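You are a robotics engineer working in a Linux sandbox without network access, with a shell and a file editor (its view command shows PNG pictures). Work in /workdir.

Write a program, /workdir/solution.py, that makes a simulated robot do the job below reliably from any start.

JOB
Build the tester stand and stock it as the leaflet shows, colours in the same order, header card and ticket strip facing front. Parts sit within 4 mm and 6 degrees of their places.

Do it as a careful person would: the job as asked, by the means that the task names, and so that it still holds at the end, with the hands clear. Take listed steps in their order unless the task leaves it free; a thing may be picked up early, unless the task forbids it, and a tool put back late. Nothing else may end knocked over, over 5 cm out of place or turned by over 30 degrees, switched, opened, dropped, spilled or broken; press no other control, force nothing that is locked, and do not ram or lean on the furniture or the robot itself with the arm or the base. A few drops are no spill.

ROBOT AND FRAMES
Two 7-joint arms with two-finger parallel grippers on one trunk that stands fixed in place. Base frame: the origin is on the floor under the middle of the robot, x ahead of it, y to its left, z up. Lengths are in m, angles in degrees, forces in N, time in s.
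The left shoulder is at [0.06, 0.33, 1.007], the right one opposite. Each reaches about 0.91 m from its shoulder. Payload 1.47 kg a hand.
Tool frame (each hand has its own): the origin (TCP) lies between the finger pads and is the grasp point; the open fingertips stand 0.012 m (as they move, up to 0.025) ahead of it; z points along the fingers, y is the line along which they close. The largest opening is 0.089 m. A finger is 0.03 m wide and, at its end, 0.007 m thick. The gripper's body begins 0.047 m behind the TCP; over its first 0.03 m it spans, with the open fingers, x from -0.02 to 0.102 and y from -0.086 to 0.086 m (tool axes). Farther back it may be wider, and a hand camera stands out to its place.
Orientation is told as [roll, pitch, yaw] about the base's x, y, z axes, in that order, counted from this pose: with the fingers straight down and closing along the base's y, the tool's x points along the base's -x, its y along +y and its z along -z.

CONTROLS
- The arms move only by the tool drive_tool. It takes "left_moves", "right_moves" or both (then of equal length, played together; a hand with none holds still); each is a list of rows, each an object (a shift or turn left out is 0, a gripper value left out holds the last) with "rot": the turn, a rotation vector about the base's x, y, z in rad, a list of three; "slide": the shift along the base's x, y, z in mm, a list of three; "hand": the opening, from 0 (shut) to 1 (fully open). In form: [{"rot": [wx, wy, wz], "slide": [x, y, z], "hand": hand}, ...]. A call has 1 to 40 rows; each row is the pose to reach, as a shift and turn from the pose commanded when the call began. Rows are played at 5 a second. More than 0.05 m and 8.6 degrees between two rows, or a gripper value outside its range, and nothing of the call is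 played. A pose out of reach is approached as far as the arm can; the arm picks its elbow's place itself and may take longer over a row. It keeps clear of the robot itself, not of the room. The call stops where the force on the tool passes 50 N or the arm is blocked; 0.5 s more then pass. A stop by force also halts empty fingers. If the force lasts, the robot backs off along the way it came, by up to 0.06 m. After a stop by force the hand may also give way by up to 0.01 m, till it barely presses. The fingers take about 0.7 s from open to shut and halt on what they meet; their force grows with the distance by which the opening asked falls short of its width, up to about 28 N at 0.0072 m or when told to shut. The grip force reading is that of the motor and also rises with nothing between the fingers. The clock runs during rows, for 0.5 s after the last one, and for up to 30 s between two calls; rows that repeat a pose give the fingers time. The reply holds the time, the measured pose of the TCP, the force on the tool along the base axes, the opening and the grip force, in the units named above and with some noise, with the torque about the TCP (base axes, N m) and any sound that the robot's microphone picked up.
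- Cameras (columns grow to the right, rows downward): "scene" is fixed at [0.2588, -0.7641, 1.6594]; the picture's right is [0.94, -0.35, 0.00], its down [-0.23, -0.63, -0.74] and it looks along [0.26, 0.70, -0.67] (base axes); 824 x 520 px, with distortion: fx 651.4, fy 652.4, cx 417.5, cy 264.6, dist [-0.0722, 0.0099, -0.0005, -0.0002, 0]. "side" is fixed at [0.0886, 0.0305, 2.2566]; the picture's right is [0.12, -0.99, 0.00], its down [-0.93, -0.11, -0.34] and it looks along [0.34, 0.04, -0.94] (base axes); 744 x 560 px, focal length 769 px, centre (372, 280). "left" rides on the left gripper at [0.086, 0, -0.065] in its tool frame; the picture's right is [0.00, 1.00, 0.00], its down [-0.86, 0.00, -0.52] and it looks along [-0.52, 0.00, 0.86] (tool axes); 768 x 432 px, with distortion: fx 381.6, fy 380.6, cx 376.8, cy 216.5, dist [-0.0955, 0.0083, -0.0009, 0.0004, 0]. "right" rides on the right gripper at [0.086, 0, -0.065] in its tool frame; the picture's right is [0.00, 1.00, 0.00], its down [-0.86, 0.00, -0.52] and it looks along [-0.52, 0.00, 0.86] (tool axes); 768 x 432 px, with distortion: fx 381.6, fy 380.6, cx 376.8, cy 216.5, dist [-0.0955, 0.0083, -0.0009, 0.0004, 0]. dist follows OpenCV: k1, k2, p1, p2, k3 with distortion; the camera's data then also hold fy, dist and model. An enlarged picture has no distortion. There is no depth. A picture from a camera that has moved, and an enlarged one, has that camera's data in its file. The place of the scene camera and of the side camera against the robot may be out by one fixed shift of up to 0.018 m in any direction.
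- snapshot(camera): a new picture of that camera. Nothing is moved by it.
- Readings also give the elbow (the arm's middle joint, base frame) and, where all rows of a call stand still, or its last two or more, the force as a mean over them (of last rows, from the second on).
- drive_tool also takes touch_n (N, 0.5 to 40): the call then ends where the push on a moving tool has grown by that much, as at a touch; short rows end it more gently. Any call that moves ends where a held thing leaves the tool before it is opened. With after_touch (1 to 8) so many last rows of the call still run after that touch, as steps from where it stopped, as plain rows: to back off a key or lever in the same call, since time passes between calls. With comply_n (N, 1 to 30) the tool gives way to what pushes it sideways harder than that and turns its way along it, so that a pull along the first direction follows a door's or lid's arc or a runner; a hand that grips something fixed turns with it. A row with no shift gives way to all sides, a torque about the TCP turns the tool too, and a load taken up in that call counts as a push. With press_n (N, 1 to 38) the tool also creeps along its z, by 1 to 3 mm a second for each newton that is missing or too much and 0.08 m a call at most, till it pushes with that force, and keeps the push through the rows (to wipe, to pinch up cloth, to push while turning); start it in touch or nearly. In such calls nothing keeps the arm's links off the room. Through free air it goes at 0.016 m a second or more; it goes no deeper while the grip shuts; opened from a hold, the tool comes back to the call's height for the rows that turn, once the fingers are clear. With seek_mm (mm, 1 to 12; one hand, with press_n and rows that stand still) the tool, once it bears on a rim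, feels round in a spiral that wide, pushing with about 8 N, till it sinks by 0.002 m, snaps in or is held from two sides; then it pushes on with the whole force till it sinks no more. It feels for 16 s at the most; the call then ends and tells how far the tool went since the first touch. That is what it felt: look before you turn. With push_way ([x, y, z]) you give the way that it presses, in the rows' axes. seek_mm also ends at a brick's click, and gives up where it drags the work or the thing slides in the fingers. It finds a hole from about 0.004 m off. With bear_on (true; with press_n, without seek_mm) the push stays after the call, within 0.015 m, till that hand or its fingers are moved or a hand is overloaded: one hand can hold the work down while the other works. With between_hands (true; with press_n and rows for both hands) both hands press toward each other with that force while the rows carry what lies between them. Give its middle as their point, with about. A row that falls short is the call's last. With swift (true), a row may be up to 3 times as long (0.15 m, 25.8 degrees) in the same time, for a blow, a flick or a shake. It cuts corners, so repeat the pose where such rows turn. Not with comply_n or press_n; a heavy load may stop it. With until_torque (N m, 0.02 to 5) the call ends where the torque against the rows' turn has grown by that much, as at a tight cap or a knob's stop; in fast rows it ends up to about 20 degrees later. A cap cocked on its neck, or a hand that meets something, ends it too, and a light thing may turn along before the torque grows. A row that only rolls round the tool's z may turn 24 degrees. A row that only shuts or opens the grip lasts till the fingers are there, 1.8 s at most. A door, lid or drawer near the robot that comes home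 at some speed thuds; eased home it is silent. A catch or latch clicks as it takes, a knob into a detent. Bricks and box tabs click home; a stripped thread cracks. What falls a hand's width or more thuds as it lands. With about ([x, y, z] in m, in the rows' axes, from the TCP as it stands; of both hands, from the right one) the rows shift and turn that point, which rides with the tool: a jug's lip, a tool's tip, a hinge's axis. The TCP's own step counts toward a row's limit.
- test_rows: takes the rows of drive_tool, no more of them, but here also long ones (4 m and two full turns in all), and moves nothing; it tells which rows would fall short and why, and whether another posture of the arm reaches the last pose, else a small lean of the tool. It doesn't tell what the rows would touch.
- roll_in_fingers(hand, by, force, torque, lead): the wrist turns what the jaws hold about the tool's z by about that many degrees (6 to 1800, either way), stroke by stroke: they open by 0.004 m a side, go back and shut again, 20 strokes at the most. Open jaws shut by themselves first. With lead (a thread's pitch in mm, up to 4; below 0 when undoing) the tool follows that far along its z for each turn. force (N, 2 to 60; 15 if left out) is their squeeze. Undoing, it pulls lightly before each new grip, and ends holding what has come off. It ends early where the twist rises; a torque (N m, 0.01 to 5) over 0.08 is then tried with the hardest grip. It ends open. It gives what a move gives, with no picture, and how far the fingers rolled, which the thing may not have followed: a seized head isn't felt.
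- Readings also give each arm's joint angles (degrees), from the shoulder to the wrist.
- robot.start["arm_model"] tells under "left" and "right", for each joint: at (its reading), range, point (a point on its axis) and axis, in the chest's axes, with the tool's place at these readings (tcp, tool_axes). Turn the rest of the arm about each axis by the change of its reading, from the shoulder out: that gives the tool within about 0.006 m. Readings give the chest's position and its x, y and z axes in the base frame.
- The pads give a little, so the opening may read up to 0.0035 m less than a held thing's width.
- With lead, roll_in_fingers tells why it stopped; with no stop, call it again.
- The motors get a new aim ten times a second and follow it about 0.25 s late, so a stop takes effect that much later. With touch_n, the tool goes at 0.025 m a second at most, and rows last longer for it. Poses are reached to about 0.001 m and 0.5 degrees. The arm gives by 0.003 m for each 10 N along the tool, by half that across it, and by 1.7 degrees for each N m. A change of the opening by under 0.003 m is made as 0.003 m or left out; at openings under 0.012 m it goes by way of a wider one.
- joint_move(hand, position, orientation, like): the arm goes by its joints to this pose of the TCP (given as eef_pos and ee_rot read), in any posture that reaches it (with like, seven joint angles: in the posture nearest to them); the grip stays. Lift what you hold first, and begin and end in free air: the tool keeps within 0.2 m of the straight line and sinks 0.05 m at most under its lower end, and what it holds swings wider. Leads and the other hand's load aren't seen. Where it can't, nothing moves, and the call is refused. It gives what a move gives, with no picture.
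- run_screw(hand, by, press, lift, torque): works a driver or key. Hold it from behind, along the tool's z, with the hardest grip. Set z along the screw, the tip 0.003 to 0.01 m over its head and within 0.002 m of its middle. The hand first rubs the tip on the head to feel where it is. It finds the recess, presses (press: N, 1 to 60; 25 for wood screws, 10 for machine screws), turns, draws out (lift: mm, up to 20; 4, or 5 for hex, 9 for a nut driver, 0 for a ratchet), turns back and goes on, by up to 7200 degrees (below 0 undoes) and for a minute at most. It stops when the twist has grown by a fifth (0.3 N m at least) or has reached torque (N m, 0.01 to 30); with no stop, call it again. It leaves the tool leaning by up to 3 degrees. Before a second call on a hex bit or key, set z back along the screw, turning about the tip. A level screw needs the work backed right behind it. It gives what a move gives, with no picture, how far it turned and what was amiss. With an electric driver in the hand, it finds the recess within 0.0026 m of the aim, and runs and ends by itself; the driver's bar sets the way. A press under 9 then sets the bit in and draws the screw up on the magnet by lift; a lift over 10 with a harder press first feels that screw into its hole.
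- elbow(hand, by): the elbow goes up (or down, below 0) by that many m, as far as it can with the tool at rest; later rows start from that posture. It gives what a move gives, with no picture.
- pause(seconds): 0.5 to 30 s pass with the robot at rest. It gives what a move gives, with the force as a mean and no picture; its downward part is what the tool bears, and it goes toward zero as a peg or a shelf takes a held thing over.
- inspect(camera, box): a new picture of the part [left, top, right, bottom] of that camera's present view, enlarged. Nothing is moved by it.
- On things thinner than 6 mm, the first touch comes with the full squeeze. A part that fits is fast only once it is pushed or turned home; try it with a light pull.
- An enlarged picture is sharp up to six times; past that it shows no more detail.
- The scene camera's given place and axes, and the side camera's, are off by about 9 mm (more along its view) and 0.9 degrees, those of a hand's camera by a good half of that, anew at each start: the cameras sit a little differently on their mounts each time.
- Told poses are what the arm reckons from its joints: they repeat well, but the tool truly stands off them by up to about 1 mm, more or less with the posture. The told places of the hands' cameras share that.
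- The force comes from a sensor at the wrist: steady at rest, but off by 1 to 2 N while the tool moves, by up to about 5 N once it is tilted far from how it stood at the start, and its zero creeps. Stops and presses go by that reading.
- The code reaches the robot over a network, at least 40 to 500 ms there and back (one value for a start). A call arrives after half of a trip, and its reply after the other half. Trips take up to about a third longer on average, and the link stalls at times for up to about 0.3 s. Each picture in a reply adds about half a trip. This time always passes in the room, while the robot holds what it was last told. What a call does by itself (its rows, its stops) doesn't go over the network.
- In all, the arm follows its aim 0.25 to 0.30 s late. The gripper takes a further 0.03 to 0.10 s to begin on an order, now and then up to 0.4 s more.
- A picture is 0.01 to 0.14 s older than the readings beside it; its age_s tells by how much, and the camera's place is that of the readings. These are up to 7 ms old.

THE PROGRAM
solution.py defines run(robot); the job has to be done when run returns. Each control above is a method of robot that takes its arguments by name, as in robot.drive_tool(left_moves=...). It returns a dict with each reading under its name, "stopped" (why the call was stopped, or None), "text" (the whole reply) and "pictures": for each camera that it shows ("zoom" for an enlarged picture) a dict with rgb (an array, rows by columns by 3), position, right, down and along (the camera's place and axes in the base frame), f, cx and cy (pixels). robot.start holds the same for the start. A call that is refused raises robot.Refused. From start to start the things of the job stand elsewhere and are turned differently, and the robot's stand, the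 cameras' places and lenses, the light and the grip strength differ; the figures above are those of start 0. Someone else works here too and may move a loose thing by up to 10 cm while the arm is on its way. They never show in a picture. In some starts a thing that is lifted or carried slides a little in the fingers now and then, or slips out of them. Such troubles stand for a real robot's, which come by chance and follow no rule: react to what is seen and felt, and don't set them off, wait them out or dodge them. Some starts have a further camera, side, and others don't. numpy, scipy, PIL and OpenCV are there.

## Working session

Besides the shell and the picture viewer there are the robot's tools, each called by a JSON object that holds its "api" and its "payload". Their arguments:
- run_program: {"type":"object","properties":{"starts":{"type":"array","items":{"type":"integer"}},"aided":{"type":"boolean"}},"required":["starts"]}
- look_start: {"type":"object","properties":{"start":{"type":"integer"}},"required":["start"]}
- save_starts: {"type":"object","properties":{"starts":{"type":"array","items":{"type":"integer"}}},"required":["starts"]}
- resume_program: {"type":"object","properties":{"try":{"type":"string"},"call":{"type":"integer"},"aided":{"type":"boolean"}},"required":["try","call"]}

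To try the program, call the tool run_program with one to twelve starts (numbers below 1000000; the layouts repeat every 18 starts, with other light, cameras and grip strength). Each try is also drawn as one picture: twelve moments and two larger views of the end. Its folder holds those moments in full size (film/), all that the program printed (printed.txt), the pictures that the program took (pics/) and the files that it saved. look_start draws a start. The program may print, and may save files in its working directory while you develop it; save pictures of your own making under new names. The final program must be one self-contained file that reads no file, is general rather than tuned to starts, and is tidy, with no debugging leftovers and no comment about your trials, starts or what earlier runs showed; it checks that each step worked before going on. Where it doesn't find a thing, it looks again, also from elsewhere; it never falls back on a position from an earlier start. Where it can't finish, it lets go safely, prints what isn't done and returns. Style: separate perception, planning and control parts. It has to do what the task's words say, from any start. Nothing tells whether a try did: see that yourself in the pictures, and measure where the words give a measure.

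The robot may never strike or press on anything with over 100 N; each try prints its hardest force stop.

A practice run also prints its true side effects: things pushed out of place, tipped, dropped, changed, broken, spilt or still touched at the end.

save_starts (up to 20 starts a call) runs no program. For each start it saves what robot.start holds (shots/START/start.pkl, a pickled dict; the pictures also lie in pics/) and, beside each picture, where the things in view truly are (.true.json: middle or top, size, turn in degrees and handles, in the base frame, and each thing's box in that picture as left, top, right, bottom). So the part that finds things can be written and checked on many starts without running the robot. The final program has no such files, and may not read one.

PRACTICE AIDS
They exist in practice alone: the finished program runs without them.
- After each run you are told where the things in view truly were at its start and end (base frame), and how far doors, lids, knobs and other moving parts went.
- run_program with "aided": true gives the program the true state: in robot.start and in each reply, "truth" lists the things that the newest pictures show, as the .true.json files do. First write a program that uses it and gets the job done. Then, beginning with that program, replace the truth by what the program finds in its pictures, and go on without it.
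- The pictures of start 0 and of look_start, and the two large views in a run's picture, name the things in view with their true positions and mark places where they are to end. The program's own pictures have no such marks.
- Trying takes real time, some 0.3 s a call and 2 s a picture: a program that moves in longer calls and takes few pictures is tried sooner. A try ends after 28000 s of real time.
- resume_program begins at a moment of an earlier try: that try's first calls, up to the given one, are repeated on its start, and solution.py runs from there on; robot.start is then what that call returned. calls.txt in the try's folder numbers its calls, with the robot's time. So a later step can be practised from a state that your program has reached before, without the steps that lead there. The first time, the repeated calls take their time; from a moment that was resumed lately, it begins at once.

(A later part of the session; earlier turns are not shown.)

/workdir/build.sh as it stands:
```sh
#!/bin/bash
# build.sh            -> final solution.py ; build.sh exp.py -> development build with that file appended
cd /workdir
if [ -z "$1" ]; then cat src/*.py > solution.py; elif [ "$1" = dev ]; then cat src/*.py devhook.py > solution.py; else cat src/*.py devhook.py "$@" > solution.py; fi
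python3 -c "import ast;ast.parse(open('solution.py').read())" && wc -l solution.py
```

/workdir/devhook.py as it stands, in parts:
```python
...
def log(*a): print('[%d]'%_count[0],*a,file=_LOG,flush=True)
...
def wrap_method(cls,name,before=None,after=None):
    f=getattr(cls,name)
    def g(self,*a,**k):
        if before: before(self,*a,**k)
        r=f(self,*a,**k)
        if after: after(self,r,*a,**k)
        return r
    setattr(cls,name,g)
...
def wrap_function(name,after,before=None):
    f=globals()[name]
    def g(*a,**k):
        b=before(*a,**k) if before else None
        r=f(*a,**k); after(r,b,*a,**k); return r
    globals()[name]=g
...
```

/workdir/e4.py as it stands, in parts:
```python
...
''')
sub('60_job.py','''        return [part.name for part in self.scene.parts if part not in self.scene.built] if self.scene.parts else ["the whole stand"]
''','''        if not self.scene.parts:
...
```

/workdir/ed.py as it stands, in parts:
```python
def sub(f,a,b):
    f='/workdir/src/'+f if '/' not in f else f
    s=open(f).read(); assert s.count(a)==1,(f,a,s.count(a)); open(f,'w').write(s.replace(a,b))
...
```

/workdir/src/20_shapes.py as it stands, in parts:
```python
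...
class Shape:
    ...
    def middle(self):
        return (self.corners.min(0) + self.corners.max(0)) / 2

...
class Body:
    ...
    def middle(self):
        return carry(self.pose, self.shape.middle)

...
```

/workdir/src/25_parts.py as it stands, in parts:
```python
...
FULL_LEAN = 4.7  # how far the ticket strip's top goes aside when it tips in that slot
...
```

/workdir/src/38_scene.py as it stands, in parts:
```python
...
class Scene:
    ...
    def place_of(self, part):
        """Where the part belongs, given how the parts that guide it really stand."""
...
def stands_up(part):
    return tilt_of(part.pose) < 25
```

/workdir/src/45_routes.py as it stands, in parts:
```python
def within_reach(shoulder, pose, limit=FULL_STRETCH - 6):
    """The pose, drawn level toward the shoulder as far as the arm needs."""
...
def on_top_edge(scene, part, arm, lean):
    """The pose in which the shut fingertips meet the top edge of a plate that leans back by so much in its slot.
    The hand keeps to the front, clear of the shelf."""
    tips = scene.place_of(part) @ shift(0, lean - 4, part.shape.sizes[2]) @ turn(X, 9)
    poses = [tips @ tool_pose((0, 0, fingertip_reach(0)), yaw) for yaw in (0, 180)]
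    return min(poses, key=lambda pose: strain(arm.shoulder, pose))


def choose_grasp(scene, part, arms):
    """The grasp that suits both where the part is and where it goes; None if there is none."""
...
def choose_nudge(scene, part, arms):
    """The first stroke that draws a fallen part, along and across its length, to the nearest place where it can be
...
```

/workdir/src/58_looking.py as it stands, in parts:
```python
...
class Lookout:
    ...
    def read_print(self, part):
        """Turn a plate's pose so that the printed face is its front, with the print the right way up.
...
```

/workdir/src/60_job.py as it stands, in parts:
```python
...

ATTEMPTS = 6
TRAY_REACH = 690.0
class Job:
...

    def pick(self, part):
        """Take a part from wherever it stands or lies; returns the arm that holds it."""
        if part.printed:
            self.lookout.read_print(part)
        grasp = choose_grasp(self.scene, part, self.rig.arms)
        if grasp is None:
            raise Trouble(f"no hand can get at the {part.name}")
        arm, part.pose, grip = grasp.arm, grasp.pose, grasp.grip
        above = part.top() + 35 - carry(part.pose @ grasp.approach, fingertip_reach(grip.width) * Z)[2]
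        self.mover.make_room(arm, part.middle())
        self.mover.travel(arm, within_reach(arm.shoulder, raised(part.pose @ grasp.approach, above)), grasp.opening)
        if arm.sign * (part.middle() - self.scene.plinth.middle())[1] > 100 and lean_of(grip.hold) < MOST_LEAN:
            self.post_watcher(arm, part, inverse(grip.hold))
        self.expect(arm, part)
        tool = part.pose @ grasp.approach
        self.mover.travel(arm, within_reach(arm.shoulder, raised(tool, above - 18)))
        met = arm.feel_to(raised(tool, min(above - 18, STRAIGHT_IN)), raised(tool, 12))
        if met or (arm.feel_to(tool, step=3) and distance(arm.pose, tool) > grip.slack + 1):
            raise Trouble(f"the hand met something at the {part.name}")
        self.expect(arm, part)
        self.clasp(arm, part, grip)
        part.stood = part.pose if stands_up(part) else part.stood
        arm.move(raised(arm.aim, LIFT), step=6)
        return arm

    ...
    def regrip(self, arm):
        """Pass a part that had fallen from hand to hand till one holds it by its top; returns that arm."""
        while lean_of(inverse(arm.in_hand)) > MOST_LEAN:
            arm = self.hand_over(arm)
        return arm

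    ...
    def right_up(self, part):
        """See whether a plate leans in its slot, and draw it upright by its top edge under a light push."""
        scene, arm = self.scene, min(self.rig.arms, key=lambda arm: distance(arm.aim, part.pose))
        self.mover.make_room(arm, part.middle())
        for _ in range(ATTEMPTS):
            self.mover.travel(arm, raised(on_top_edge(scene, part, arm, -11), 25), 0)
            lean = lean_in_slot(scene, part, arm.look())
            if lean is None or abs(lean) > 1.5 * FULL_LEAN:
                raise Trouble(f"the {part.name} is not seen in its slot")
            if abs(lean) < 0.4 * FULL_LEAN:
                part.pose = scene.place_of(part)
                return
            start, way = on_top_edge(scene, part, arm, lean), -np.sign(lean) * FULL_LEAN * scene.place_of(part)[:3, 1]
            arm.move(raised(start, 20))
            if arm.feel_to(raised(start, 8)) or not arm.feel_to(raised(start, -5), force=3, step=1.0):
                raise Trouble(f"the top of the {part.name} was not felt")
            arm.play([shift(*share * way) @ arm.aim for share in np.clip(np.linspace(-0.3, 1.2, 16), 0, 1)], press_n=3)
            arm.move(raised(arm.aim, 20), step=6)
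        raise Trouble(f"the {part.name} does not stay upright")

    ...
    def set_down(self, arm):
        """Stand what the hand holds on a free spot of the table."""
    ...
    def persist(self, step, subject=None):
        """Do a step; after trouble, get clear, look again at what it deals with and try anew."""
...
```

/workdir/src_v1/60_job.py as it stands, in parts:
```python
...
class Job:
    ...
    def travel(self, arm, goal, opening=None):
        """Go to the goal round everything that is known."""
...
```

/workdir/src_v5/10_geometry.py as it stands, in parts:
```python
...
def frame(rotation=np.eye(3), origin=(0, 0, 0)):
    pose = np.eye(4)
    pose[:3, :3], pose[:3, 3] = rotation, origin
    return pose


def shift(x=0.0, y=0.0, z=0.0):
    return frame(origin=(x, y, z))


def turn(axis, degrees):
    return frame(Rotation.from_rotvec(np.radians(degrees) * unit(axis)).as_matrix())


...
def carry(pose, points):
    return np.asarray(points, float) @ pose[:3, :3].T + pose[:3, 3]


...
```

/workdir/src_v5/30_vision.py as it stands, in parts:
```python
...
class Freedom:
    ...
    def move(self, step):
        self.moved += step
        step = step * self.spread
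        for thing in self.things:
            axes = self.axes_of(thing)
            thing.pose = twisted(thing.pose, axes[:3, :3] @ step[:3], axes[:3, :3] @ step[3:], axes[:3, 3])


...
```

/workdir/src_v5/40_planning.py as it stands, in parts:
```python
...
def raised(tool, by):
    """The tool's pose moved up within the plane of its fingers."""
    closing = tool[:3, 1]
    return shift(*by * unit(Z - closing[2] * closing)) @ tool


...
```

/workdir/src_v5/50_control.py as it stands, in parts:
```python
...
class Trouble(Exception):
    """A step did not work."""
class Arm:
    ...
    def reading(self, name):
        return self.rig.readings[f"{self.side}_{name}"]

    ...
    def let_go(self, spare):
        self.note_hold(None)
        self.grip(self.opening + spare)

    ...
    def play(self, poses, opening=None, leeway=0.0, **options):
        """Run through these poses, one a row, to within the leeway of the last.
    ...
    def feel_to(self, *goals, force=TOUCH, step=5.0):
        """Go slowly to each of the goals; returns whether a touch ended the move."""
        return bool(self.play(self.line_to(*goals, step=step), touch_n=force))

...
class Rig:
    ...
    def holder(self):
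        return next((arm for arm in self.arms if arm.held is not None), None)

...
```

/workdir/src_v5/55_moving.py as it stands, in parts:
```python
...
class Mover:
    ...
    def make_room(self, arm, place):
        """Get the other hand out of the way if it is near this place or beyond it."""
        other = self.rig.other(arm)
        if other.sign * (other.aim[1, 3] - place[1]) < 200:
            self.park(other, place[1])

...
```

View /workdir/view/a.png

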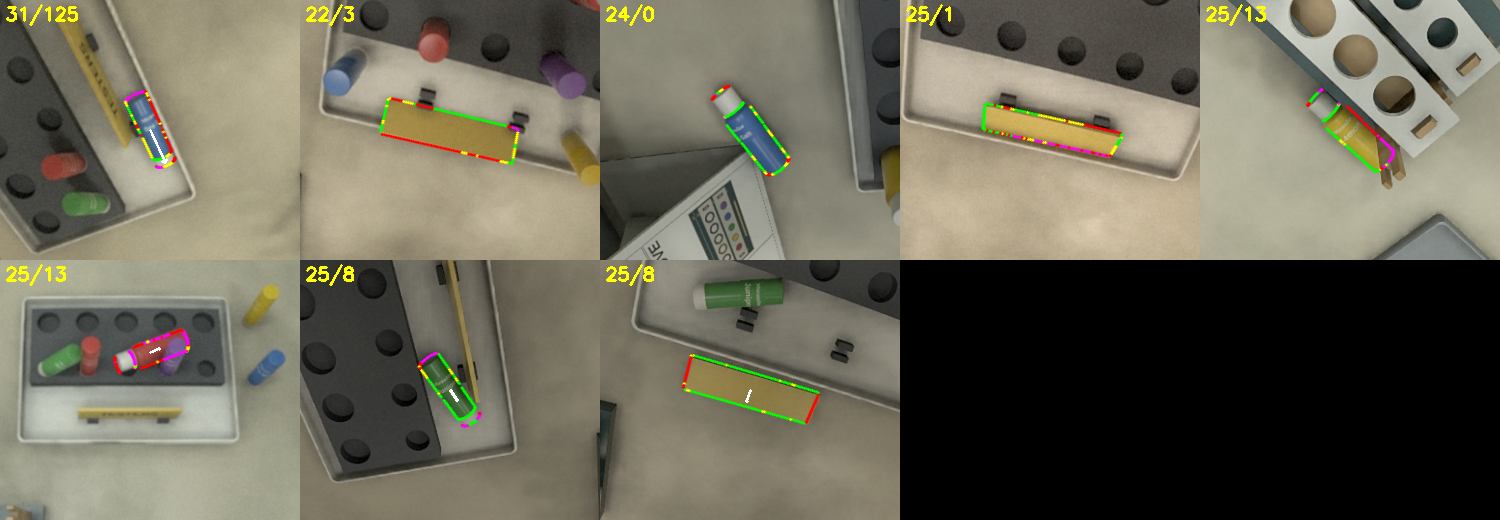

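```bash
cd /workdir && cat src/58_looking.py; grep -n "def stands_up" -A6 src/*.py
```

```text
# ======================================================================================
# Looking about
# ======================================================================================

class Lookout:
    """Takes the cameras to where they are needed and keeps the scene up to date."""

    def __init__(self, rig, scene, mover):
        self.rig, self.scene, self.mover = rig, scene, mover
        self.survey_views, self.surveyed = {}, None

    def free_arm(self, place):
        return min((arm for arm in self.rig.arms if arm.held is None), key=lambda arm: -arm.sign * place[1])

    def survey(self):
        """Find the plinth and all parts, calibrate the cameras on them and read the leaflet."""
        scene, arms = self.scene, self.rig.arms
        scene.plinth.pose, scene.parts = None, []
        views = self.survey_views = {arm: [] for arm in arms}
        for arm in sorted(arms, key=lambda arm: -abs(arm.pose[1, 3])):
            arm.move(overview(380 * arm.sign), opening=FULL_OPENING)
            views[arm].append(arm.look())
        for arm in arms:
            arm.move(overview(130 * arm.sign))
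            views[arm].append(arm.look())
            arm.white = white_of(np.concatenate([view.rgb for view in views[arm]]))
            for view in views[arm]:
                view.white = arm.white
            if scene.plinth.pose is None:
                self.find_plinth(arm, views[arm])
            for yaw in (-90 * arm.sign, 90 * arm.sign, 15 * arm.sign):
                arm.move(vantage(arm.shoulder, scene.plinth.middle(), yaw, 20, 330))
                views[arm].append(arm.look())
            arm.move(overview(380 * arm.sign))
        self.calibrate(level_known=False)
        self.surveyed = scene.plinth.pose
        scene.parts = parts_in_order(self.read_leaflet())
        seek_lost(scene, sum(views.values(), []))
        if scene.lost():
            self.search_table()
        self.place_trays()

    def place_trays(self):
        if any(self.scene.named(name).pose is None for name in [*IN_PARTS_TRAY, "ticket strip"]):
            raise Trouble("the trays' parts were not all found")
        self.scene.note_trays()

    def find_plinth(self, arm, views):
        for pose in (overview(0), overview(130 * arm.sign, 420), overview(-130 * arm.sign), None):
            found, merit = Search(views).find(self.scene.plinth, UPRIGHT, TABLE_LEVELS, TABLE_AREA)
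            if merit > FOUND:
                self.scene.plinth.pose = flat(*found[:3, 3], yaw_of(found))
                return
            if pose is not None:
                arm.move(pose)
                views.append(arm.look())
        raise Trouble("the plinth was not found")

    def calibrate(self, level_known):
        if not calibrate(self.scene, list(self.survey_views.values()), level_known):
            raise Trouble("the cameras do not agree on the plinth")
        self.note_mounts()

    def note_mounts(self):
        for arm, views in self.survey_views.items():
            arm.mount = inverse(views[0].told) @ views[0].pose

    def calibrate_at(self, level):
        """Calibrate again now that the table's height is known. The plinth may have been moved since the survey."""
        scene, views, now = self.scene, sum(self.survey_views.values(), []), self.scene.plinth.pose
        try:
            scene.plinth.pose = flat(*self.surveyed[:2, 3], level, yaw_of(self.surveyed))
            self.calibrate(level_known=True)
            self.place_trays()
            for part in filter(stands_up, scene.loose()):
                part.pose, _ = stood_on_rest(scene, part, part.pose, Search(views, scene.obstacles(part)))
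            fit_mounts(scene, list(self.survey_views.values()), 0, scene.loose(), (3, 2, 1.5))
            self.note_mounts()
            self.place_trays()
        finally:
            scene.plinth.pose = flat(*now[:2, 3], level, yaw_of(now))
        self.survey_views = {}

    def read_leaflet(self):
        arm, plinth = self.rig.right, self.scene.plinth.middle()
        for aside, lean in itertools.product((-150, -250, -50, 50), (45, 55)):
            target = (TABLE_AREA[1, 0] - 30, plinth[1] + aside, self.scene.table + LEAFLET_DOT_HEIGHT)
            arm.move(vantage(arm.shoulder, np.array(target), -20, lean, 350))
            colours = self.scene.note_leaflet(arm.look())
            if colours:
                self.mover.park(arm)
                return colours
        raise Trouble("the leaflet could not be read")

    def look_round(self, place, away=330):
        """Views of a place from three sides."""
        arm, views = self.free_arm(place), []
        self.mover.make_room(arm, place - (0, 100 * arm.sign, 0))
        poses = vantages(self.scene, arm, np.asarray(place, float), 25, away)
        for share in (0.1, 0.5, 0.9) if poses else ():
            self.mover.travel(arm, poses[int(share * len(poses))], FULL_OPENING)
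            views.append(arm.look())
        return views

    def search_table(self):
        """Look over the whole table for what is lost, and then closely at what turns up."""
        views, lost = [], self.scene.lost()
        for side, places in ((1, (420, 250, 80)), (-1, (-420, -250, -80))):
            arm = self.free_arm((0, side))
            self.mover.make_room(arm, (0, places[-1] if arm.sign == side else places[0]))
            for x, y in [(600, y) for y in places] + [(410, y) for y in places[::-1]]:
                if strain(arm.shoulder, overview(y, x)) < np.inf:
                    self.mover.travel(arm, overview(y, x), FULL_OPENING)
                    views.append(arm.look())
        seek_lost(self.scene, views, fallen=True)
        for part in lost:
            if part.pose is not None:
                self.revise(part.middle())

    def revise(self, place):
        """Look round a place, and find anew whatever is not where it was thought to be."""
        scene, views = self.scene, self.look_round(place)
        if not views:
            return
        if np.linalg.norm(scene.plinth.middle() - place) < 200:
            seek_stand(scene, views)
        for tray in scene.fixtures.values():
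            if tray.shape.colour and np.linalg.norm(tray.middle() - place) < 260:
                refit_tray(scene, tray, views)
        held = [arm.held for arm in self.rig.arms]
        for part in scene.loose():
            near = part not in held and np.abs(part.middle() - place).max() < 190
            if near and Search(views, scene.obstacles(part)).coverage(part) > 0.8 and not confirm(scene, part, views, SURE):
                part.pose = None
        seek_lost(scene, views, np.clip(place[:2] + [[-230], [230]], *TABLE_AREA), fallen=True)

    def find_again(self, body):
        """Look for a thing near where it was last, then closely where it turns up, else everywhere."""
        place = None if body.pose is None else body.middle()
        if place is not None:
            if body not in self.scene.stand():
                body.pose = None
            place[2] = self.scene.table + 30
            self.revise(place)
            if body.pose is not None and np.linalg.norm((body.middle() - place)[:2]) > 70:
                self.revise(body.middle())
        if self.scene.lost():
            self.search_table()

    def read_print(self, part):
        """Turn a plate's pose so that the printed face is its front, with the print the right way up.
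        One that lies on its print is taken to have fallen the shortest way."""
        scene, middle = self.scene, part.middle()
        arm, others = self.free_arm(middle), scene.obstacles(part)
        self.mover.make_room(arm, middle)
        points = carry(part.pose, part.shape.skin[part.shape.colour][:, 0])

        def merit(pose):
            eye = carry(pose, CAMERA_PLACE)
            return abs(unit(eye - middle) @ part.pose[:3, 1]) * unhidden(eye, points, others).mean()

        for pose in sorted(vantages(scene, arm, middle, 45, 290), key=merit, reverse=True)[:3]:
            self.mover.travel(arm, pose, FULL_OPENING)
            view = arm.aim_at(part.corners(), 25)
            if not confirm(scene, part, [view]):
                raise Trouble(f"the {part.name} is not where it was")
            front, ink, height = ink_on(part, view, others)
            if not PLAIN < ink < PRINTED:
                _, about_z, _, about_y = half_turns(part.shape, True)
                part.pose = part.pose if front == (ink >= PRINTED) else part.pose @ about_z
                if ink >= PRINTED and height < 0.46:
                    part.pose = part.pose @ about_y
                elif ink <= PLAIN and part.stood is not None and not stands_up(part):
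                    part.pose = min(part.pose, part.pose @ about_y, key=lambda pose: angle_between(part.stood, pose))
                return
        raise Trouble(f"the print on the {part.name} could not be made out")

    def views_on(self, arm, part):
        """What the cameras of both hands see of a part and its place."""
        points = np.vstack([part.corners(), carry(self.scene.place_of(part), part.shape.corners)])
        return [arm.look(), self.rig.other(arm).aim_at(points, 45)]

    def gauge(self, arm, part, thorough=False):
        """Measure the part in the hand against the stand."""
        scene, views, pads = self.scene, self.views_on(arm, part), arm.pose @ shift(z=PAD_MIDDLE)
        part.pose = arm.pose @ squared_up(arm.in_hand, arm.hold, PAD_MIDDLE)
        if thorough:
            seek_in_hand(scene, part, views, pads)
        shares = refit_stand(scene, views, (8, 5, 3, 1.5, 1) if thorough else (3, 1.5, 1), part, pads)
        arm.note_hold(part)
        on_stand = np.mean([shares[body.name] for body in scene.framework()])
        if not thorough and min(shares[part.name], on_stand) < 0.45:
            self.gauge(arm, part, thorough=True)
        elif on_stand < 0.3:
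            raise Trouble("the stand is not where it was")

    def gauge_in_air(self, giver, part):
        """Measure a part that one hand holds out to the other."""
        views = [giver.look(), self.rig.other(giver).look()]
        seek_in_hand(self.scene, part, views, giver.pose @ shift(z=PAD_MIDDLE))
        giver.note_hold(part)

    def check_seat(self, arm, part):
        """Measure a part that was let go on the stand."""
        scene, views = self.scene, self.views_on(arm, part)
        refit_stand(scene, views, (4, 2, 1))
        if not settled(scene, part, views, STILL_THERE if part.shape.barrels else SEATED):
            raise Trouble(f"the {part.name} is not seen in its place")

    def faults(self):
        """Look over the stand; returns the parts in its frame that are not seen in their places."""
        scene = self.scene
        views = self.look_round(carry(scene.plinth.pose, (0, -10, 60)))
        if not views or not seek_stand(scene, views):
            raise Trouble("the stand could not be looked over")
        shown = [part for part in scene.built
                 if part not in scene.framework() and Search(views, scene.obstacles(part)).coverage(part) > 0.3]
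        return [part for part in shown if not (settled(scene, part, views, FOUND) and scene.is_home(part))]


src/38_scene.py:112:def stands_up(part):
src/38_scene.py-113-    return tilt_of(part.pose) < 25
src/38_scene.py-114-
src/38_scene.py-115-
```

```bash
cd /workdir && python3 - <<'E'
from ed import *
sub('60_job.py','''    def pick(self, part):
        """Take a part from wherever it stands or lies; returns the arm that holds it."""
        if part.printed:
            self.lookout.read_print(part)
        grasp = choose_grasp(self.scene, part, self.rig.arms)
        if grasp is None:
            raise Trouble(f"no hand can get at the {part.name}")
''','''    def draw(self, arm, part, start, way):
        """Set the shut fingertips on a part and draw them this way under a light push."""
        arm.move(raised(start, 20))
        if arm.feel_to(raised(start, 8)) or not arm.feel_to(raised(start, -5), force=3, step=1.0):
            raise Trouble(f"the top of the {part.name} was not felt")
        arm.play([shift(*share * way) @ arm.aim for share in np.clip(np.linspace(-0.3, 1.2, 16), 0, 1)], press_n=3)
        arm.move(raised(arm.aim, 20), step=6)

    def nudge(self, part):
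        """Draw a fallen part toward where the fingers have room, if there is a way."""
        plan = None if stands_up(part) else choose_nudge(self.scene, part, self.rig.arms)
        if plan is not None:
            arm, start, way = plan
            self.mover.make_room(arm, part.middle())
            self.mover.travel(arm, within_reach(arm.shoulder, raised(start, 45)), 0)
            self.draw(arm, part, start, way)

    def pick(self, part):
        """Take a part from wherever it stands or lies; returns the arm that holds it."""
        if part.printed:
            self.lookout.read_print(part)
        grasp = choose_grasp(self.scene, part, self.rig.arms)
        if grasp is None:
            self.nudge(part)
            raise Trouble(f"no hand could get at the {part.name}")
''')
sub('60_job.py','''            start, way = on_top_edge(scene, part, arm, lean), -np.sign(lean) * FULL_LEAN * scene.place_of(part)[:3, 1]
            arm.move(raised(start, 20))
            if arm.feel_to(raised(start, 8)) or not arm.feel_to(raised(start, -5), force=3, step=1.0):
                raise Trouble(f"the top of the {part.name} was not felt")
            arm.play([shift(*share * way) @ arm.aim for share in np.clip(np.linspace(-0.3, 1.2, 16), 0, 1)], press_n=3)
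            arm.move(raised(arm.aim, 20), step=6)
''','''            way = -np.sign(lean) * FULL_LEAN * scene.place_of(part)[:3, 1]
            self.draw(arm, part, on_top_edge(scene, part, arm, lean), way)
''')
sub('60_job.py','ATTEMPTS = 6','ATTEMPTS = 8')
E
cat devhook.py; cat sumry.sh fl.sh; ls runs | tail -3; df -h /workdir | tail -1
```

```text
# appended to development builds only
import pickle as _pk, os as _os, time as _tm, traceback as _tb
_LOG=open('log.txt','w'); _RAW=open('raw.txt','w'); _META=open('meta.pkl','wb')
def log(*a): print('[%d]'%_count[0],*a,file=_LOG,flush=True)
np.set_printoptions(precision=2,suppress=True,linewidth=170)
def keep(name,obj): _pk.dump(obj,open(name+'.pkl','wb'))
_call=Rig.call; _count=[0]; _job=[None]; _truth={}; _npic=[0]
def _state():
    j=_job[0]
    if j is None: return None
    s=j.scene
    return dict(poses={b.name:b.pose for b in [s.plinth]+s.parts},built=[p.name for p in s.built],fixtures={n:b.pose for n,b in s.fixtures.items()},
                held={a.side:a.held and a.held.name for a in j.rig.arms},in_hand={a.side:a.in_hand for a in j.rig.arms},white={a.side:a.white for a in j.rig.arms},
                mount={a.side:a.mount for a in j.rig.arms},aim={a.side:a.aim for a in j.rig.arms})
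def _logged(self,control,**kw):
    before=_state()
    r=_call(self,control,**kw); _count[0]+=1
    if control not in('snapshot','inspect'):
        print('#',_count[0],control,{k:(len(v),v[-1]) if k.endswith('moves') else v for k,v in kw.items()},file=_RAW); print(r['text'].split('truth')[0][:1500],file=_RAW,flush=True)
        extra=[l for l in r['text'].split('truth')[0].split('\n') if l and not l.startswith(('t:','left_','right_','chest','left joints','right joints','stopped in row')) or l.startswith('stopped in row') and 'as much as was asked' not in l]
        if extra: log('   >>',' | '.join(extra)[:260])
    T=r.get('truth') or []
    if isinstance(T,dict): T=T.get('things',[])
    rec=dict(n=_count[0],control=control,state=before,readings={k:v for k,v in self.readings.items() if k not in('pictures','text','arm_model','truth')},truth=T)
    if r.get('pictures'):
        _truth['now']=T; rec['k']=_npic[0]; _npic[0]+=1; rec['side']=kw['camera']
        rec['picture']={k:v for k,v in next(iter(r['pictures'].values())).items() if k!='rgb'}
    _pk.dump(rec,_META); _META.flush()
    return r
Rig.call=_logged
_init=Job.__init__
def _init2(self,robot): _init(self,robot); _job[0]=self
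Job.__init__=_init2
_TN={'plinth':'plinth','riser':'riser','left side':'stand side','right side':'stand side','low shelf':'small-hole','high shelf':'large-hole','ticket strip':'strip','header card':'header'}
def vs_truth(b):
    key=_TN.get(b.name) or b.name.replace(' bottle',' tester').replace(' balm',' lip')
    c=[t for t in _truth.get('now',[]) if key in t['name']]
    if not c or b.pose is None: return ''
    t=min(c,key=lambda t:np.linalg.norm(1000*np.array(t['centre'])-b.middle()))
    return 'T[%.1f %.1f %.1f] t%s'%(*(b.middle()-1000*np.array(t['centre'])),t['tilt'])
def wrap_method(cls,name,before=None,after=None):
    f=getattr(cls,name)
    def g(self,*a,**k):
        if before: before(self,*a,**k)
        r=f(self,*a,**k)
        if after: after(self,r,*a,**k)
        return r
    setattr(cls,name,g)
def six(p): return '[%.1f %.1f %.1f|%.1f %.1f %.1f]'%(*p[:3,3],*np.degrees(Rotation.from_matrix(p[:3,:3]).as_rotvec()))
_last={}
def _gauged(L,r,arm,part,*a,**k):
    s=L.scene; ih=''; share=_last['sh'][part.name]
    if arm.held: ih='dh '+six(inverse(_last['ih'])@arm.in_hand)
    log('  gauge'+'*'*bool(k.get('thorough')),part.name,'off',six(inverse(s.place_of(part))@part.pose),'share %.2f/%.2f'%(share,_last['sh']['plinth']),ih,'ds %.1f'%distance(_last['pl'],s.plinth.pose),vs_truth(part),'w%.1f'%arm.opening)
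def _pre(L,arm,*a,**k): _last['ih']=arm.in_hand; _last['pl']=L.scene.plinth.pose
wrap_method(Lookout,'gauge',_pre,_gauged)
wrap_method(Job,'pick',lambda j,p,*a,**k:log('PICK',p.name,None if p.pose is None else p.pose[:3,3].round(1),'t',j.rig.readings['t']))
wrap_method(Job,'seat',lambda j,a,p,*r,**k:log('SEAT',p.name,a.side,'w%.1f'%a.opening,'hand',six(a.in_hand)))
wrap_method(Job,'recover',lambda j,s,n:log('RECOVER',s and s.name,n))
wrap_method(Job,'set_down',lambda j,a:log('SETDOWN',a.held.name))
wrap_method(Lookout,'revise',lambda L,p:log('  revise',np.round(p)))
wrap_method(Lookout,'search_table',lambda L:log('  search_table',[p.name for p in L.scene.lost()]))
wrap_method(Lookout,'note_mounts',None,lambda j,r,*a,**k:log('calibrated',[six(a.mount) for a in j.rig.arms],'table %.2f'%j.scene.table))
wrap_method(Lookout,'survey',None,lambda j,r:log('survey',[(p.name,None) for p in j.scene.parts if p.pose is None]))
wrap_method(Arm,'feel_to',None,lambda a,r,g,*x,**k:r and log('  touch',a.side,'short by',(a.pose[:3,3]-g[:3,3]).round(2),a.reading('wrist_force')))
wrap_method(Job,'line_up',None,lambda j,r,a,p,n:log('  lined',six(inverse(j.scene.place_of(p))@p.pose)))
wrap_method(Search,'polish',None,lambda s,r,*a,**k:_last.__setitem__('merit',r[1]))
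wrap_method(Search,'find',None,lambda s,r,p,st,lv,*a,**k:_last.setdefault('finds',[]).append('%.2f'%r[1]))
def wrap_function(name,after,before=None):
    f=globals()[name]
    def g(*a,**k):
        b=before(*a,**k) if before else None
        r=f(*a,**k); after(r,b,*a,**k); return r
    globals()[name]=g
wrap_function('confirm',lambda r,old,s,p,v,*a,**k:(len(v)==1 or not r) and log('  confirm',p.name,r,'m%.2f'%_last['merit'],six(inverse(old)@p.pose),vs_truth(p)),lambda s,p,*a,**k:p.pose)
wrap_function('seek',lambda r,b,s,p,se,ar,fallen:(fallen or p.pose is None) and log('  seek',p.name,_last['finds'],None if p.pose is None else '%s tilt %.0f yaw %.0f'%(p.middle().round(),tilt_of(p.pose),yaw_of(p.pose)),vs_truth(p)),lambda *a:_last.__setitem__('finds',[]))
wrap_function('seek_stand',lambda r,old,s,v:log('  stand',r,six(inverse(old)@s.plinth.pose),vs_truth(s.plinth)),lambda s,v:s.plinth.pose)
wrap_function('refit_stand',lambda r,b,*a,**k:_last.__setitem__('sh',r))
wrap_function('settled',lambda r,b,s,p,v,l:log('  settled',p.name,r,'m%.2f'%_last['merit'],'off',six(inverse(s.plinth.pose@p.seat)@p.pose),'home',s.is_home(p),vs_truth(p)))
wrap_method(Job,'right_up',lambda j,p:log('RIGHT_UP'))
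wrap_function('lean_in_slot',lambda r,b,s,p,v:log('  LEAN',None if r is None else '%.1f'%r,'@%.0f'%np.degrees(np.arctan2(*(carry(inverse(s.place_of(p)@shift(z=12)),v.eye)[1:]*(-1,1)))),vs_truth(p)))
wrap_method(Job,'hand_over',lambda j,a:log('HAND_OVER',a.side,a.held.name,'w%.1f'%a.opening),lambda j,r,a:log('  handed','w%.1f'%r.opening,r.reading('wrist_force')))
wrap_method(Lookout,'gauge_in_air',_pre,lambda L,r,a,p:log('  in air dh',six(inverse(_last['ih'])@a.in_hand),vs_truth(p),'lean %.0f'%tilt_of(p.pose),a.reading('joint angles'),L.rig.other(a).reading('joint angles')))
wrap_method(Job,'clasp',None,lambda j,r,a,p,g:lean_of(g.hold)>50 and log('  clasp','w%.1f'%a.opening,a.reading('wrist_force'),vs_truth(p)))
wrap_method(Job,'bring_plinth',None,lambda j,r:log('brought',_last.get('sh'),vs_truth(j.scene.plinth)))
wrap_method(Lookout,'faults',lambda j:log('FAULTS?'),lambda j,r:log('faults',[p.name for p in r]))
wrap_function('ink_on',lambda r,b,p,*a:log('  ink',p.name,r))
_Tinit=Trouble.__init__
def _T2(self,*a): _Tinit(self,*a); log('!! TROUBLE',*a)
Trouble.__init__=_T2
_run=run
def run(robot):
    try: _run(robot); log('END t',_job[0].rig.readings['t'],'cpu %.0f'%_tm.process_time(),'MB',__import__('resource').getrusage(0).ru_maxrss//1024)
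    except Exception: log('CRASH',_tb.format_exc())
#!/bin/bash
for f in runs/$(printf %03d $1)_start*/log.txt; do echo "$(echo $f | cut -d/ -f2) strip: $(grep '  LEAN\|RIGHT_UP' $f | sed -E 's/.*RIGHT_UP/|/; s/.*LEAN ([^ ]*) (@[0-9-]+) .*(t[0-9]+)$/\1\2:\3/' | tr '\n' ' ') $(grep -o "faults \[.*" $f | tr '\n' ' ') $(grep -o 'END.*\|CRASH' $f)"; done
python3 tries.py $1
#!/bin/bash
# fl.sh run start from-pattern [n]
sed -n "/$3/,\$p" runs/$(printf %03d $1)_start$2/log.txt | grep -v '^  File\|^    \|^ *~\|^ *\^\|Traceback\|lined\|  gauge \|  stand True\|  revise\|RECOVER' | head -${4:-40} | cut -c1-${5:-200}
031_start125
031_start126
031_start127
/dev/vda        252G   11G   71G  14% /
```

```bash
cd /workdir && cat >> devhook.py <<'E'
wrap_function('choose_nudge',lambda r,b,s,p,a:log('  NUDGE',p.name,p.middle().round(),r and (r[0].side,r[2].round())))
wrap_method(Job,'draw',None,lambda j,r,a,p,s,w:log('  drawn',p.name,w.round(1),a.reading('wrist_force')))
E
cat > exp2.py <<'E'


# experiment: let balms and bottles fall into the stock tray, to practise the nudge
def _build(self):
    scene=self.scene; seed=int(abs(self.rig.readings['left_eef_pos'][0]*1e4+self.rig.readings['right_eef_pos'][1]*1e5))
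    rng=np.random.default_rng(seed)
    self.persist(self.lookout.survey); self.persist(self.feel_level, scene.plinth)
    for part in [p for p in scene.parts if 'balm' in p.name][:4]+[p for p in scene.parts if 'bottle' in p.name][:1]:
        try:
            arm=self.persist(lambda:self.pick(part),part)
            tray=scene.fixtures['stock tray']; x=rng.uniform(-45,45); y=rng.choice([-17,-17,17])
            lean=rng.choice([-1,1])*35
            pose=tray.pose@shift(x,y,40)@turn(Y,lean)
            base=tray.pose@turn(Z,0)
            tool=shift(*(carry(tray.pose,(x,y,16))))@frame(Rotation.from_rotvec(np.radians(lean)*tray.pose[:3,1]).as_matrix())@shift(*-part.pose[:3,3])@arm.aim
            self.mover.make_room(arm,tool[:3,3]); self.mover.travel(arm,shift(z=70)@tool); arm.feel_to(tool)
            arm.let_go(10); log('DROPPED',part.name,x,y,lean); arm.move(shift(z=60)@arm.aim)
            state={'first':True}
            def rescue():
                if state.pop('first',None): raise Trouble('dropped on purpose')
                self.set_down(self.regrip(self.rig.holder() or self.pick(part))); log('RESCUED',part.name)
            self.persist(rescue,part)
        except Trouble:
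            log('GAVE UP',part.name)
            if self.rig.holder(): self.persist(lambda:self.set_down(self.rig.holder()))
Job.build=_build
E
./build.sh exp2.py
```

```text
2661 solution.py
```

{"api": "run_program", "payload": {"starts": [0,1,3,8], "aided": true}}

```text
start 0: the program ran to its end; ended at 1037 s after 354 calls; force stops 0; side effects: none; picture: runs/032_start0/film.png
truly, at the start (base frame, m): stand plinth middle [0.645, 0.16, 0.749], turned 31.0 degrees; stand side middle [0.744, 0.507, 0.8], turned -91.0 degrees; stand side middle [0.742, 0.375, 0.8], turned -91.0 degrees; riser block middle [0.551, 0.443, 0.76], turned -91.0 degrees; small-hole shelf middle [0.617, 0.442, 0.763], turned -91.0 degrees; large-hole shelf middle [0.689, 0.442, 0.763], turned -91.0 degrees; header card middle [0.781, 0.441, 0.784], turned -91.0 degrees; ticket strip middle [0.576, -0.125, 0.76], turned -90.0 degrees; red tester bottle middle [0.579, -0.289, 0.783], turned -32.0 degrees; red lip balm middle [0.634, -0.077, 0.78], turned -90.0 degrees; yellow tester bottle middle [0.696, -0.029, 0.789], turned -90.0 degrees; yellow lip balm middle [0.604, -0.242, 0.778], turned 13.0 degrees; green tester bottle middle [0.696, -0.221, 0.789], turned -90.0 degrees; green lip balm middle [0.634, -0.029, 0.78], turned -90.0 degrees; blue tester bottle middle [0.696, -0.077, 0.789], turned -90.0 degrees; blue lip balm middle [0.682, -0.283, 0.774], turned 51.0 degrees
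truly, at the end (base frame, m): stand plinth middle [0.645, 0.16, 0.749], turned 31.0 degrees; stand side middle [0.744, 0.507, 0.8], turned -91.0 degrees; stand side middle [0.742, 0.375, 0.8], turned -91.0 degrees; riser block middle [0.551, 0.443, 0.76], turned -91.0 degrees; small-hole shelf middle [0.617, 0.442, 0.763], turned -91.0 degrees; large-hole shelf middle [0.689, 0.442, 0.763], turned -91.0 degrees; header card middle [0.781, 0.441, 0.784], turned -91.0 degrees; ticket strip middle [0.577, -0.131, 0.76], turned -90.0 degrees; red tester bottle middle [0.579, -0.289, 0.783], turned -32.0 degrees; red lip balm middle [0.633, -0.083, 0.78], turned -90.0 degrees; yellow tester bottle middle [0.695, -0.034, 0.789], turned -90.0 degrees; yellow lip balm middle [0.555, -0.131, 0.763], turned -3.0 degrees; green tester bottle middle [0.697, -0.226, 0.789], turned -89.0 degrees; green lip balm middle [0.557, -0.078, 0.754], turned 4.0 degrees; blue tester bottle middle [0.695, -0.082, 0.789], turned -90.0 degrees; blue lip balm middle [0.682, -0.283, 0.774], turned 51.0 degrees
Trouble: dropped on purpose.
Trouble: no hand could get at the purple balm.
Trouble: no hand could get at the purple balm.
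Trouble: no hand could get at the purple balm.
Trouble: no hand could get at the purple balm.
Trouble: no hand could get at the purple balm.
Trouble: no hand could get at the blue balm.
Trouble: no hand could get at the blue balm.
Trouble: no hand could get at the blue balm.
Trouble: no hand could get at the blue balm.
Trouble: no hand could get at the blue balm.
Trouble: no hand could get at the blue balm.
Trouble: no hand could get at the blue balm.
Trouble: no hand could get at the blue balm.
Trouble: dropped on purpose.
Trouble: no hand could get at the green balm.
Trouble: no hand could get at the green balm.
Trouble: no hand could get at the green balm.
Trouble: no hand could get at the green balm.
Trouble: no hand could get at the green balm.
Trouble: no hand could get at the green balm.
Trouble: no hand could get at the green balm.
Trouble: dropped on purpose.
Trouble: no hand could get at the yellow balm.
Trouble: no hand could get at the yellow balm.
Trouble: no hand could get at the yellow balm.
Trouble: no hand could get at the yellow balm.
Trouble: no hand could get at the yellow balm.
Trouble: no hand could get at the yellow balm.
Trouble: no hand could get at the yellow balm.
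Not done: riser, right side, left side, low shelf, high shelf, purple bottle, blue bottle, green bottle, yellow bottle, red bottle, purple balm, blue balm, green balm, yellow balm, red balm, ticket strip, header card.

start 1: the program ran to its end; ended at 1127 s after 331 calls; force stops 0; side effects: none; picture: runs/032_start1/film.png
truly, at the start (base frame, m): stand plinth middle [0.61, 0.063, 0.749], turned -76.0 degrees; stand side middle [0.732, 0.418, 0.8], turned -90.0 degrees; stand side middle [0.732, 0.286, 0.8], turned -90.0 degrees; riser block middle [0.54, 0.352, 0.76], turned -90.0 degrees; small-hole shelf middle [0.606, 0.352, 0.763], turned -90.0 degrees; large-hole shelf middle [0.678, 0.352, 0.763], turned -90.0 degrees; header card middle [0.769, 0.352, 0.784], turned -90.0 degrees; ticket strip middle [0.57, -0.219, 0.76], turned -89.0 degrees; red tester bottle middle [0.573, -0.306, 0.787], turned -89.0 degrees; red lip balm middle [0.627, -0.17, 0.78], turned -89.0 degrees; yellow tester bottle middle [0.689, -0.121, 0.789], turned -89.0 degrees; yellow lip balm middle [0.562, -0.383, 0.774], turned 73.0 degrees; green tester bottle middle [0.691, -0.313, 0.789], turned -89.0 degrees; green lip balm middle [0.627, -0.122, 0.78], turned -89.0 degrees; blue tester bottle middle [0.689, -0.169, 0.789], turned -89.0 degrees; blue lip balm middle [0.577, -0.115, 0.778], turned -22.0 degrees
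truly, at the end (base frame, m): stand plinth middle [0.61, 0.063, 0.749], turned -76.0 degrees; stand side middle [0.732, 0.418, 0.8], turned -90.0 degrees; stand side middle [0.732, 0.286, 0.8], turned -90.0 degrees; riser block middle [0.54, 0.352, 0.76], turned -90.0 degrees; small-hole shelf middle [0.606, 0.352, 0.763], turned -90.0 degrees; large-hole shelf middle [0.678, 0.352, 0.763], turned -90.0 degrees; header card middle [0.769, 0.352, 0.784], turned -90.0 degrees; ticket strip middle [0.571, -0.219, 0.76], turned -89.0 degrees; red tester bottle middle [0.573, -0.306, 0.787], turned -89.0 degrees; red lip balm middle [0.627, -0.17, 0.78], turned -89.0 degrees; yellow tester bottle middle [0.689, -0.121, 0.789], turned -89.0 degrees; yellow lip balm middle [0.582, -0.148, 0.759], turned -5.0 degrees; green tester bottle middle [0.691, -0.313, 0.789], turned -89.0 degrees; green lip balm middle [0.43, -0.28, 0.774], turned -134.0 degrees; blue tester bottle middle [0.689, -0.169, 0.789], turned -89.0 degrees; blue lip balm middle [0.465, -0.2, 0.774], turned -100.0 degrees
Trouble: dropped on purpose.
Trouble: no hand could get at the purple balm.
Trouble: no hand could get at the purple balm.
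Trouble: no hand could get at the purple balm.
Trouble: no hand could get at the purple balm.
Trouble: no hand could get at the purple balm.
Trouble: no hand could get at the purple balm.
Trouble: no hand could get at the purple balm.
Trouble: dropped on purpose.
Trouble: dropped on purpose.
Trouble: no hand could get at the yellow balm.
Trouble: no hand could get at the yellow balm.
Trouble: no hand could get at the yellow balm.
Trouble: no hand could get at the yellow balm.
Trouble: no hand could get at the yellow balm.
Trouble: no hand could get at the yellow balm.
Trouble: no hand could get at the yellow balm.
Trouble: dropped on purpose.
Trouble: no hand could get at the purple bottle.
Trouble: no hand could get at the purple bottle.
Trouble: no hand could get at the purple bottle.
Trouble: no hand could get at the purple bottle.
Trouble: no hand could get at the purple bottle.
Trouble: no hand could get at the purple bottle.
Trouble: no hand could get at the purple bottle.
Not done: riser, right side, left side, low shelf, high shelf, purple bottle, blue bottle, green bottle, yellow bottle, red bottle, purple balm, blue balm, green balm, yellow balm, red balm, ticket strip, header card.

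start 3: the program ran to its end; ended at 1521 s after 425 calls; force stops 0; side effects: none; picture: runs/032_start3/film.png
truly, at the start (base frame, m): stand plinth middle [0.569, 0.09, 0.749], turned 175.0 degrees; stand side middle [0.744, 0.414, 0.8], turned -89.0 degrees; stand side middle [0.746, 0.282, 0.8], turned -89.0 degrees; riser block middle [0.439, 0.319, 0.756], turned 74.0 degrees; small-hole shelf middle [0.619, 0.346, 0.763], turned -89.0 degrees; large-hole shelf middle [0.691, 0.347, 0.763], turned -89.0 degrees; header card middle [0.782, 0.348, 0.784], turned -89.0 degrees; ticket strip middle [0.576, -0.225, 0.76], turned -90.0 degrees; red tester bottle middle [0.696, -0.273, 0.789], turned -90.0 degrees; red lip balm middle [0.634, -0.177, 0.78], turned -90.0 degrees; yellow tester bottle middle [0.696, -0.129, 0.789], turned -90.0 degrees; yellow lip balm middle [0.572, -0.319, 0.778], turned 35.0 degrees; green tester bottle middle [0.696, -0.321, 0.789], turned -90.0 degrees; green lip balm middle [0.593, -0.381, 0.774], turned -50.0 degrees; blue tester bottle middle [0.644, -0.373, 0.783], turned 99.0 degrees; blue lip balm middle [0.595, -0.119, 0.778], turned -155.0 degrees
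truly, at the end (base frame, m): stand plinth middle [0.569, 0.09, 0.749], turned 175.0 degrees; stand side middle [0.744, 0.414, 0.8], turned -89.0 degrees; stand side middle [0.746, 0.282, 0.8], turned -89.0 degrees; riser block middle [0.439, 0.319, 0.756], turned 74.0 degrees; small-hole shelf middle [0.619, 0.346, 0.763], turned -89.0 degrees; large-hole shelf middle [0.691, 0.347, 0.763], turned -89.0 degrees; header card middle [0.782, 0.348, 0.784], turned -89.0 degrees; ticket strip middle [0.575, -0.222, 0.76], turned -90.0 degrees; red tester bottle middle [0.696, -0.271, 0.789], turned -90.0 degrees; red lip balm middle [0.635, -0.175, 0.78], turned -90.0 degrees; yellow tester bottle middle [0.697, -0.127, 0.789], turned -90.0 degrees; yellow lip balm middle [0.607, -0.175, 0.754], turned -1.0 degrees; green tester bottle middle [0.696, -0.319, 0.789], turned -90.0 degrees; green lip balm middle [0.606, -0.269, 0.754], turned 179.0 degrees; blue tester bottle middle [0.644, -0.373, 0.783], turned 99.0 degrees; blue lip balm middle [0.559, -0.175, 0.754], turned 180.0 degrees
Trouble: dropped on purpose.
Trouble: no hand could get at the purple balm.
Trouble: no hand could get at the purple balm.
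Trouble: no hand could get at the purple balm.
Trouble: no hand could get at the purple balm.
Trouble: no hand could get at the purple balm.
Trouble: no hand could get at the purple balm.
Trouble: no hand could get at the purple balm.
Trouble: dropped on purpose.
Trouble: no hand could get at the blue balm.
Trouble: no hand could get at the blue balm.
Trouble: no hand could get at the blue balm.
Trouble: no hand could get at the blue balm.
Trouble: no hand could get at the blue balm.
Trouble: no hand could get at the blue balm.
Trouble: no hand could get at the blue balm.
Trouble: dropped on purpose.
Trouble: no hand could get at the green balm.
Trouble: no hand could get at the green balm.
Trouble: no hand could get at the green balm.
Trouble: no hand could get at the green balm.
Trouble: no hand could get at the green balm.
Trouble: no hand could get at the green balm.
Trouble: no hand could get at the green balm.
Trouble: dropped on purpose.
Trouble: no hand could get at the yellow balm.
Trouble: no hand could get at the yellow balm.
Trouble: no hand could get at the yellow balm.
Trouble: no hand could get at the yellow balm.
Trouble: no hand could get at the yellow balm.
Trouble: no hand could get at the yellow balm.
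Trouble: no hand could get at the yellow balm.
Trouble: dropped on purpose.
Trouble: no hand could get at the purple bottle.
Trouble: no hand could get at the purple bottle.
Not done: riser, right side, left side, low shelf, high shelf, purple bottle, blue bottle, green bottle, yellow bottle, red bottle, purple balm, blue balm, green balm, yellow balm, red balm, ticket strip, header card.

start 8: the program ran to its end; ended at 1473 s after 568 calls; force stops 0; side effects: show balm yellow on the floor; picture: runs/032_start8/film.png
truly, at the start (base frame, m): stand plinth middle [0.557, 0.072, 0.749], turned 147.0 degrees; stand side middle [0.732, 0.418, 0.8], turned -90.0 degrees; stand side middle [0.732, 0.286, 0.8], turned -90.0 degrees; riser block middle [0.54, 0.352, 0.76], turned -90.0 degrees; small-hole shelf middle [0.606, 0.352, 0.763], turned -90.0 degrees; large-hole shelf middle [0.678, 0.352, 0.763], turned -90.0 degrees; header card middle [0.769, 0.352, 0.784], turned -90.0 degrees; ticket strip middle [0.575, -0.21, 0.76], turned -92.0 degrees; red tester bottle middle [0.692, -0.263, 0.789], turned -92.0 degrees; red lip balm middle [0.625, -0.383, 0.774], turned 52.0 degrees; yellow tester bottle middle [0.699, -0.119, 0.789], turned -92.0 degrees; yellow lip balm middle [0.563, -0.377, 0.774], turned -1.0 degrees; green tester bottle middle [0.69, -0.311, 0.789], turned -92.0 degrees; green lip balm middle [0.586, -0.125, 0.778], turned 157.0 degrees; blue tester bottle middle [0.697, -0.167, 0.789], turned -92.0 degrees; blue lip balm middle [0.63, -0.261, 0.78], turned -77.0 degrees
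truly, at the end (base frame, m): stand plinth middle [0.557, 0.072, 0.749], turned 147.0 degrees; stand side middle [0.732, 0.418, 0.8], turned -90.0 degrees; stand side middle [0.732, 0.286, 0.8], turned -90.0 degrees; riser block middle [0.54, 0.352, 0.76], turned -90.0 degrees; small-hole shelf middle [0.606, 0.352, 0.763], turned -90.0 degrees; large-hole shelf middle [0.678, 0.352, 0.763], turned -90.0 degrees; header card middle [0.769, 0.352, 0.784], turned -90.0 degrees; ticket strip middle [0.576, -0.21, 0.76], turned -92.0 degrees; red tester bottle middle [0.692, -0.263, 0.789], turned -92.0 degrees; red lip balm middle [0.625, -0.383, 0.774], turned 52.0 degrees; yellow tester bottle middle [0.699, -0.119, 0.789], turned -92.0 degrees; yellow lip balm middle [0.186, 0.219, 0.01], turned -19.0 degrees; green tester bottle middle [0.69, -0.311, 0.789], turned -92.0 degrees; green lip balm middle [0.559, -0.18, 0.754], turned -178.0 degrees; blue tester bottle middle [0.697, -0.167, 0.789], turned -92.0 degrees; blue lip balm middle [0.394, -0.201, 0.774], turned -152.0 degrees
Trouble: dropped on purpose.
Trouble: no hand could get at the purple balm.
Trouble: no hand could get at the purple balm.
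Trouble: no hand could get at the purple balm.
Trouble: no hand could get at the purple balm.
Trouble: no hand could get at the purple balm.
Trouble: no hand could get at the purple balm.
Trouble: no hand could get at the purple balm.
Trouble: dropped on purpose.
Trouble: dropped on purpose.
Trouble: no hand could get at the green balm.
Trouble: no hand could get at the green balm.
Trouble: no hand could get at the green balm.
Trouble: no hand could get at the green balm.
Trouble: no hand could get at the green balm.
Trouble: no hand could get at the green balm.
Trouble: no hand could get at the green balm.
Trouble: dropped on purpose.
Trouble: matmul: Input operand 0 does not have enough dimensions (has 0, gufunc core with signature (n?,k),(k,m?)->(n?,m?) requires 1).
Trouble: matmul: Input operand 0 does not have enough dimensions (has 0, gufunc core with signature (n?,k),(k,m?)->(n?,m?) requires 1).
Trouble: no hand could get at the yellow balm.
Trouble: matmul: Input operand 0 does not have enough dimensions (has 0, gufunc core with signature (n?,k),(k,m?)->(n?,m?) requires 1).
Trouble: matmul: Input operand 0 does not have enough dimensions (has 0, gufunc core with signature (n?,k),(k,m?)->(n?,m?) requires 1).
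Trouble: matmul: Input operand 0 does not have enough dimensions (has 0, gufunc core with signature (n?,k),(k,m?)->(n?,m?) requires 1).
Trouble: matmul: Input operand 0 does not have enough dimensions (has 0, gufunc core with signature (n?,k),(k,m?)->(n?,m?) requires 1).
Trouble: dropped on purpose.
Trouble: no hand could get at the purple bottle.
Trouble: no hand could get at the purple bottle.
Trouble: no hand could get at the purple bottle.
Trouble: no hand could get at the purple bottle.
Trouble: no hand could get at the purple bottle.
Trouble: no hand could get at the purple bottle.
Trouble: no hand could get at the purple bottle.
Not done: riser, right side, left side, low shelf, high shelf, purple bottle, blue bottle, green bottle, yellow bottle, red bottle, purple balm, blue balm, green balm, yellow balm, red balm, ticket strip, header card.
```

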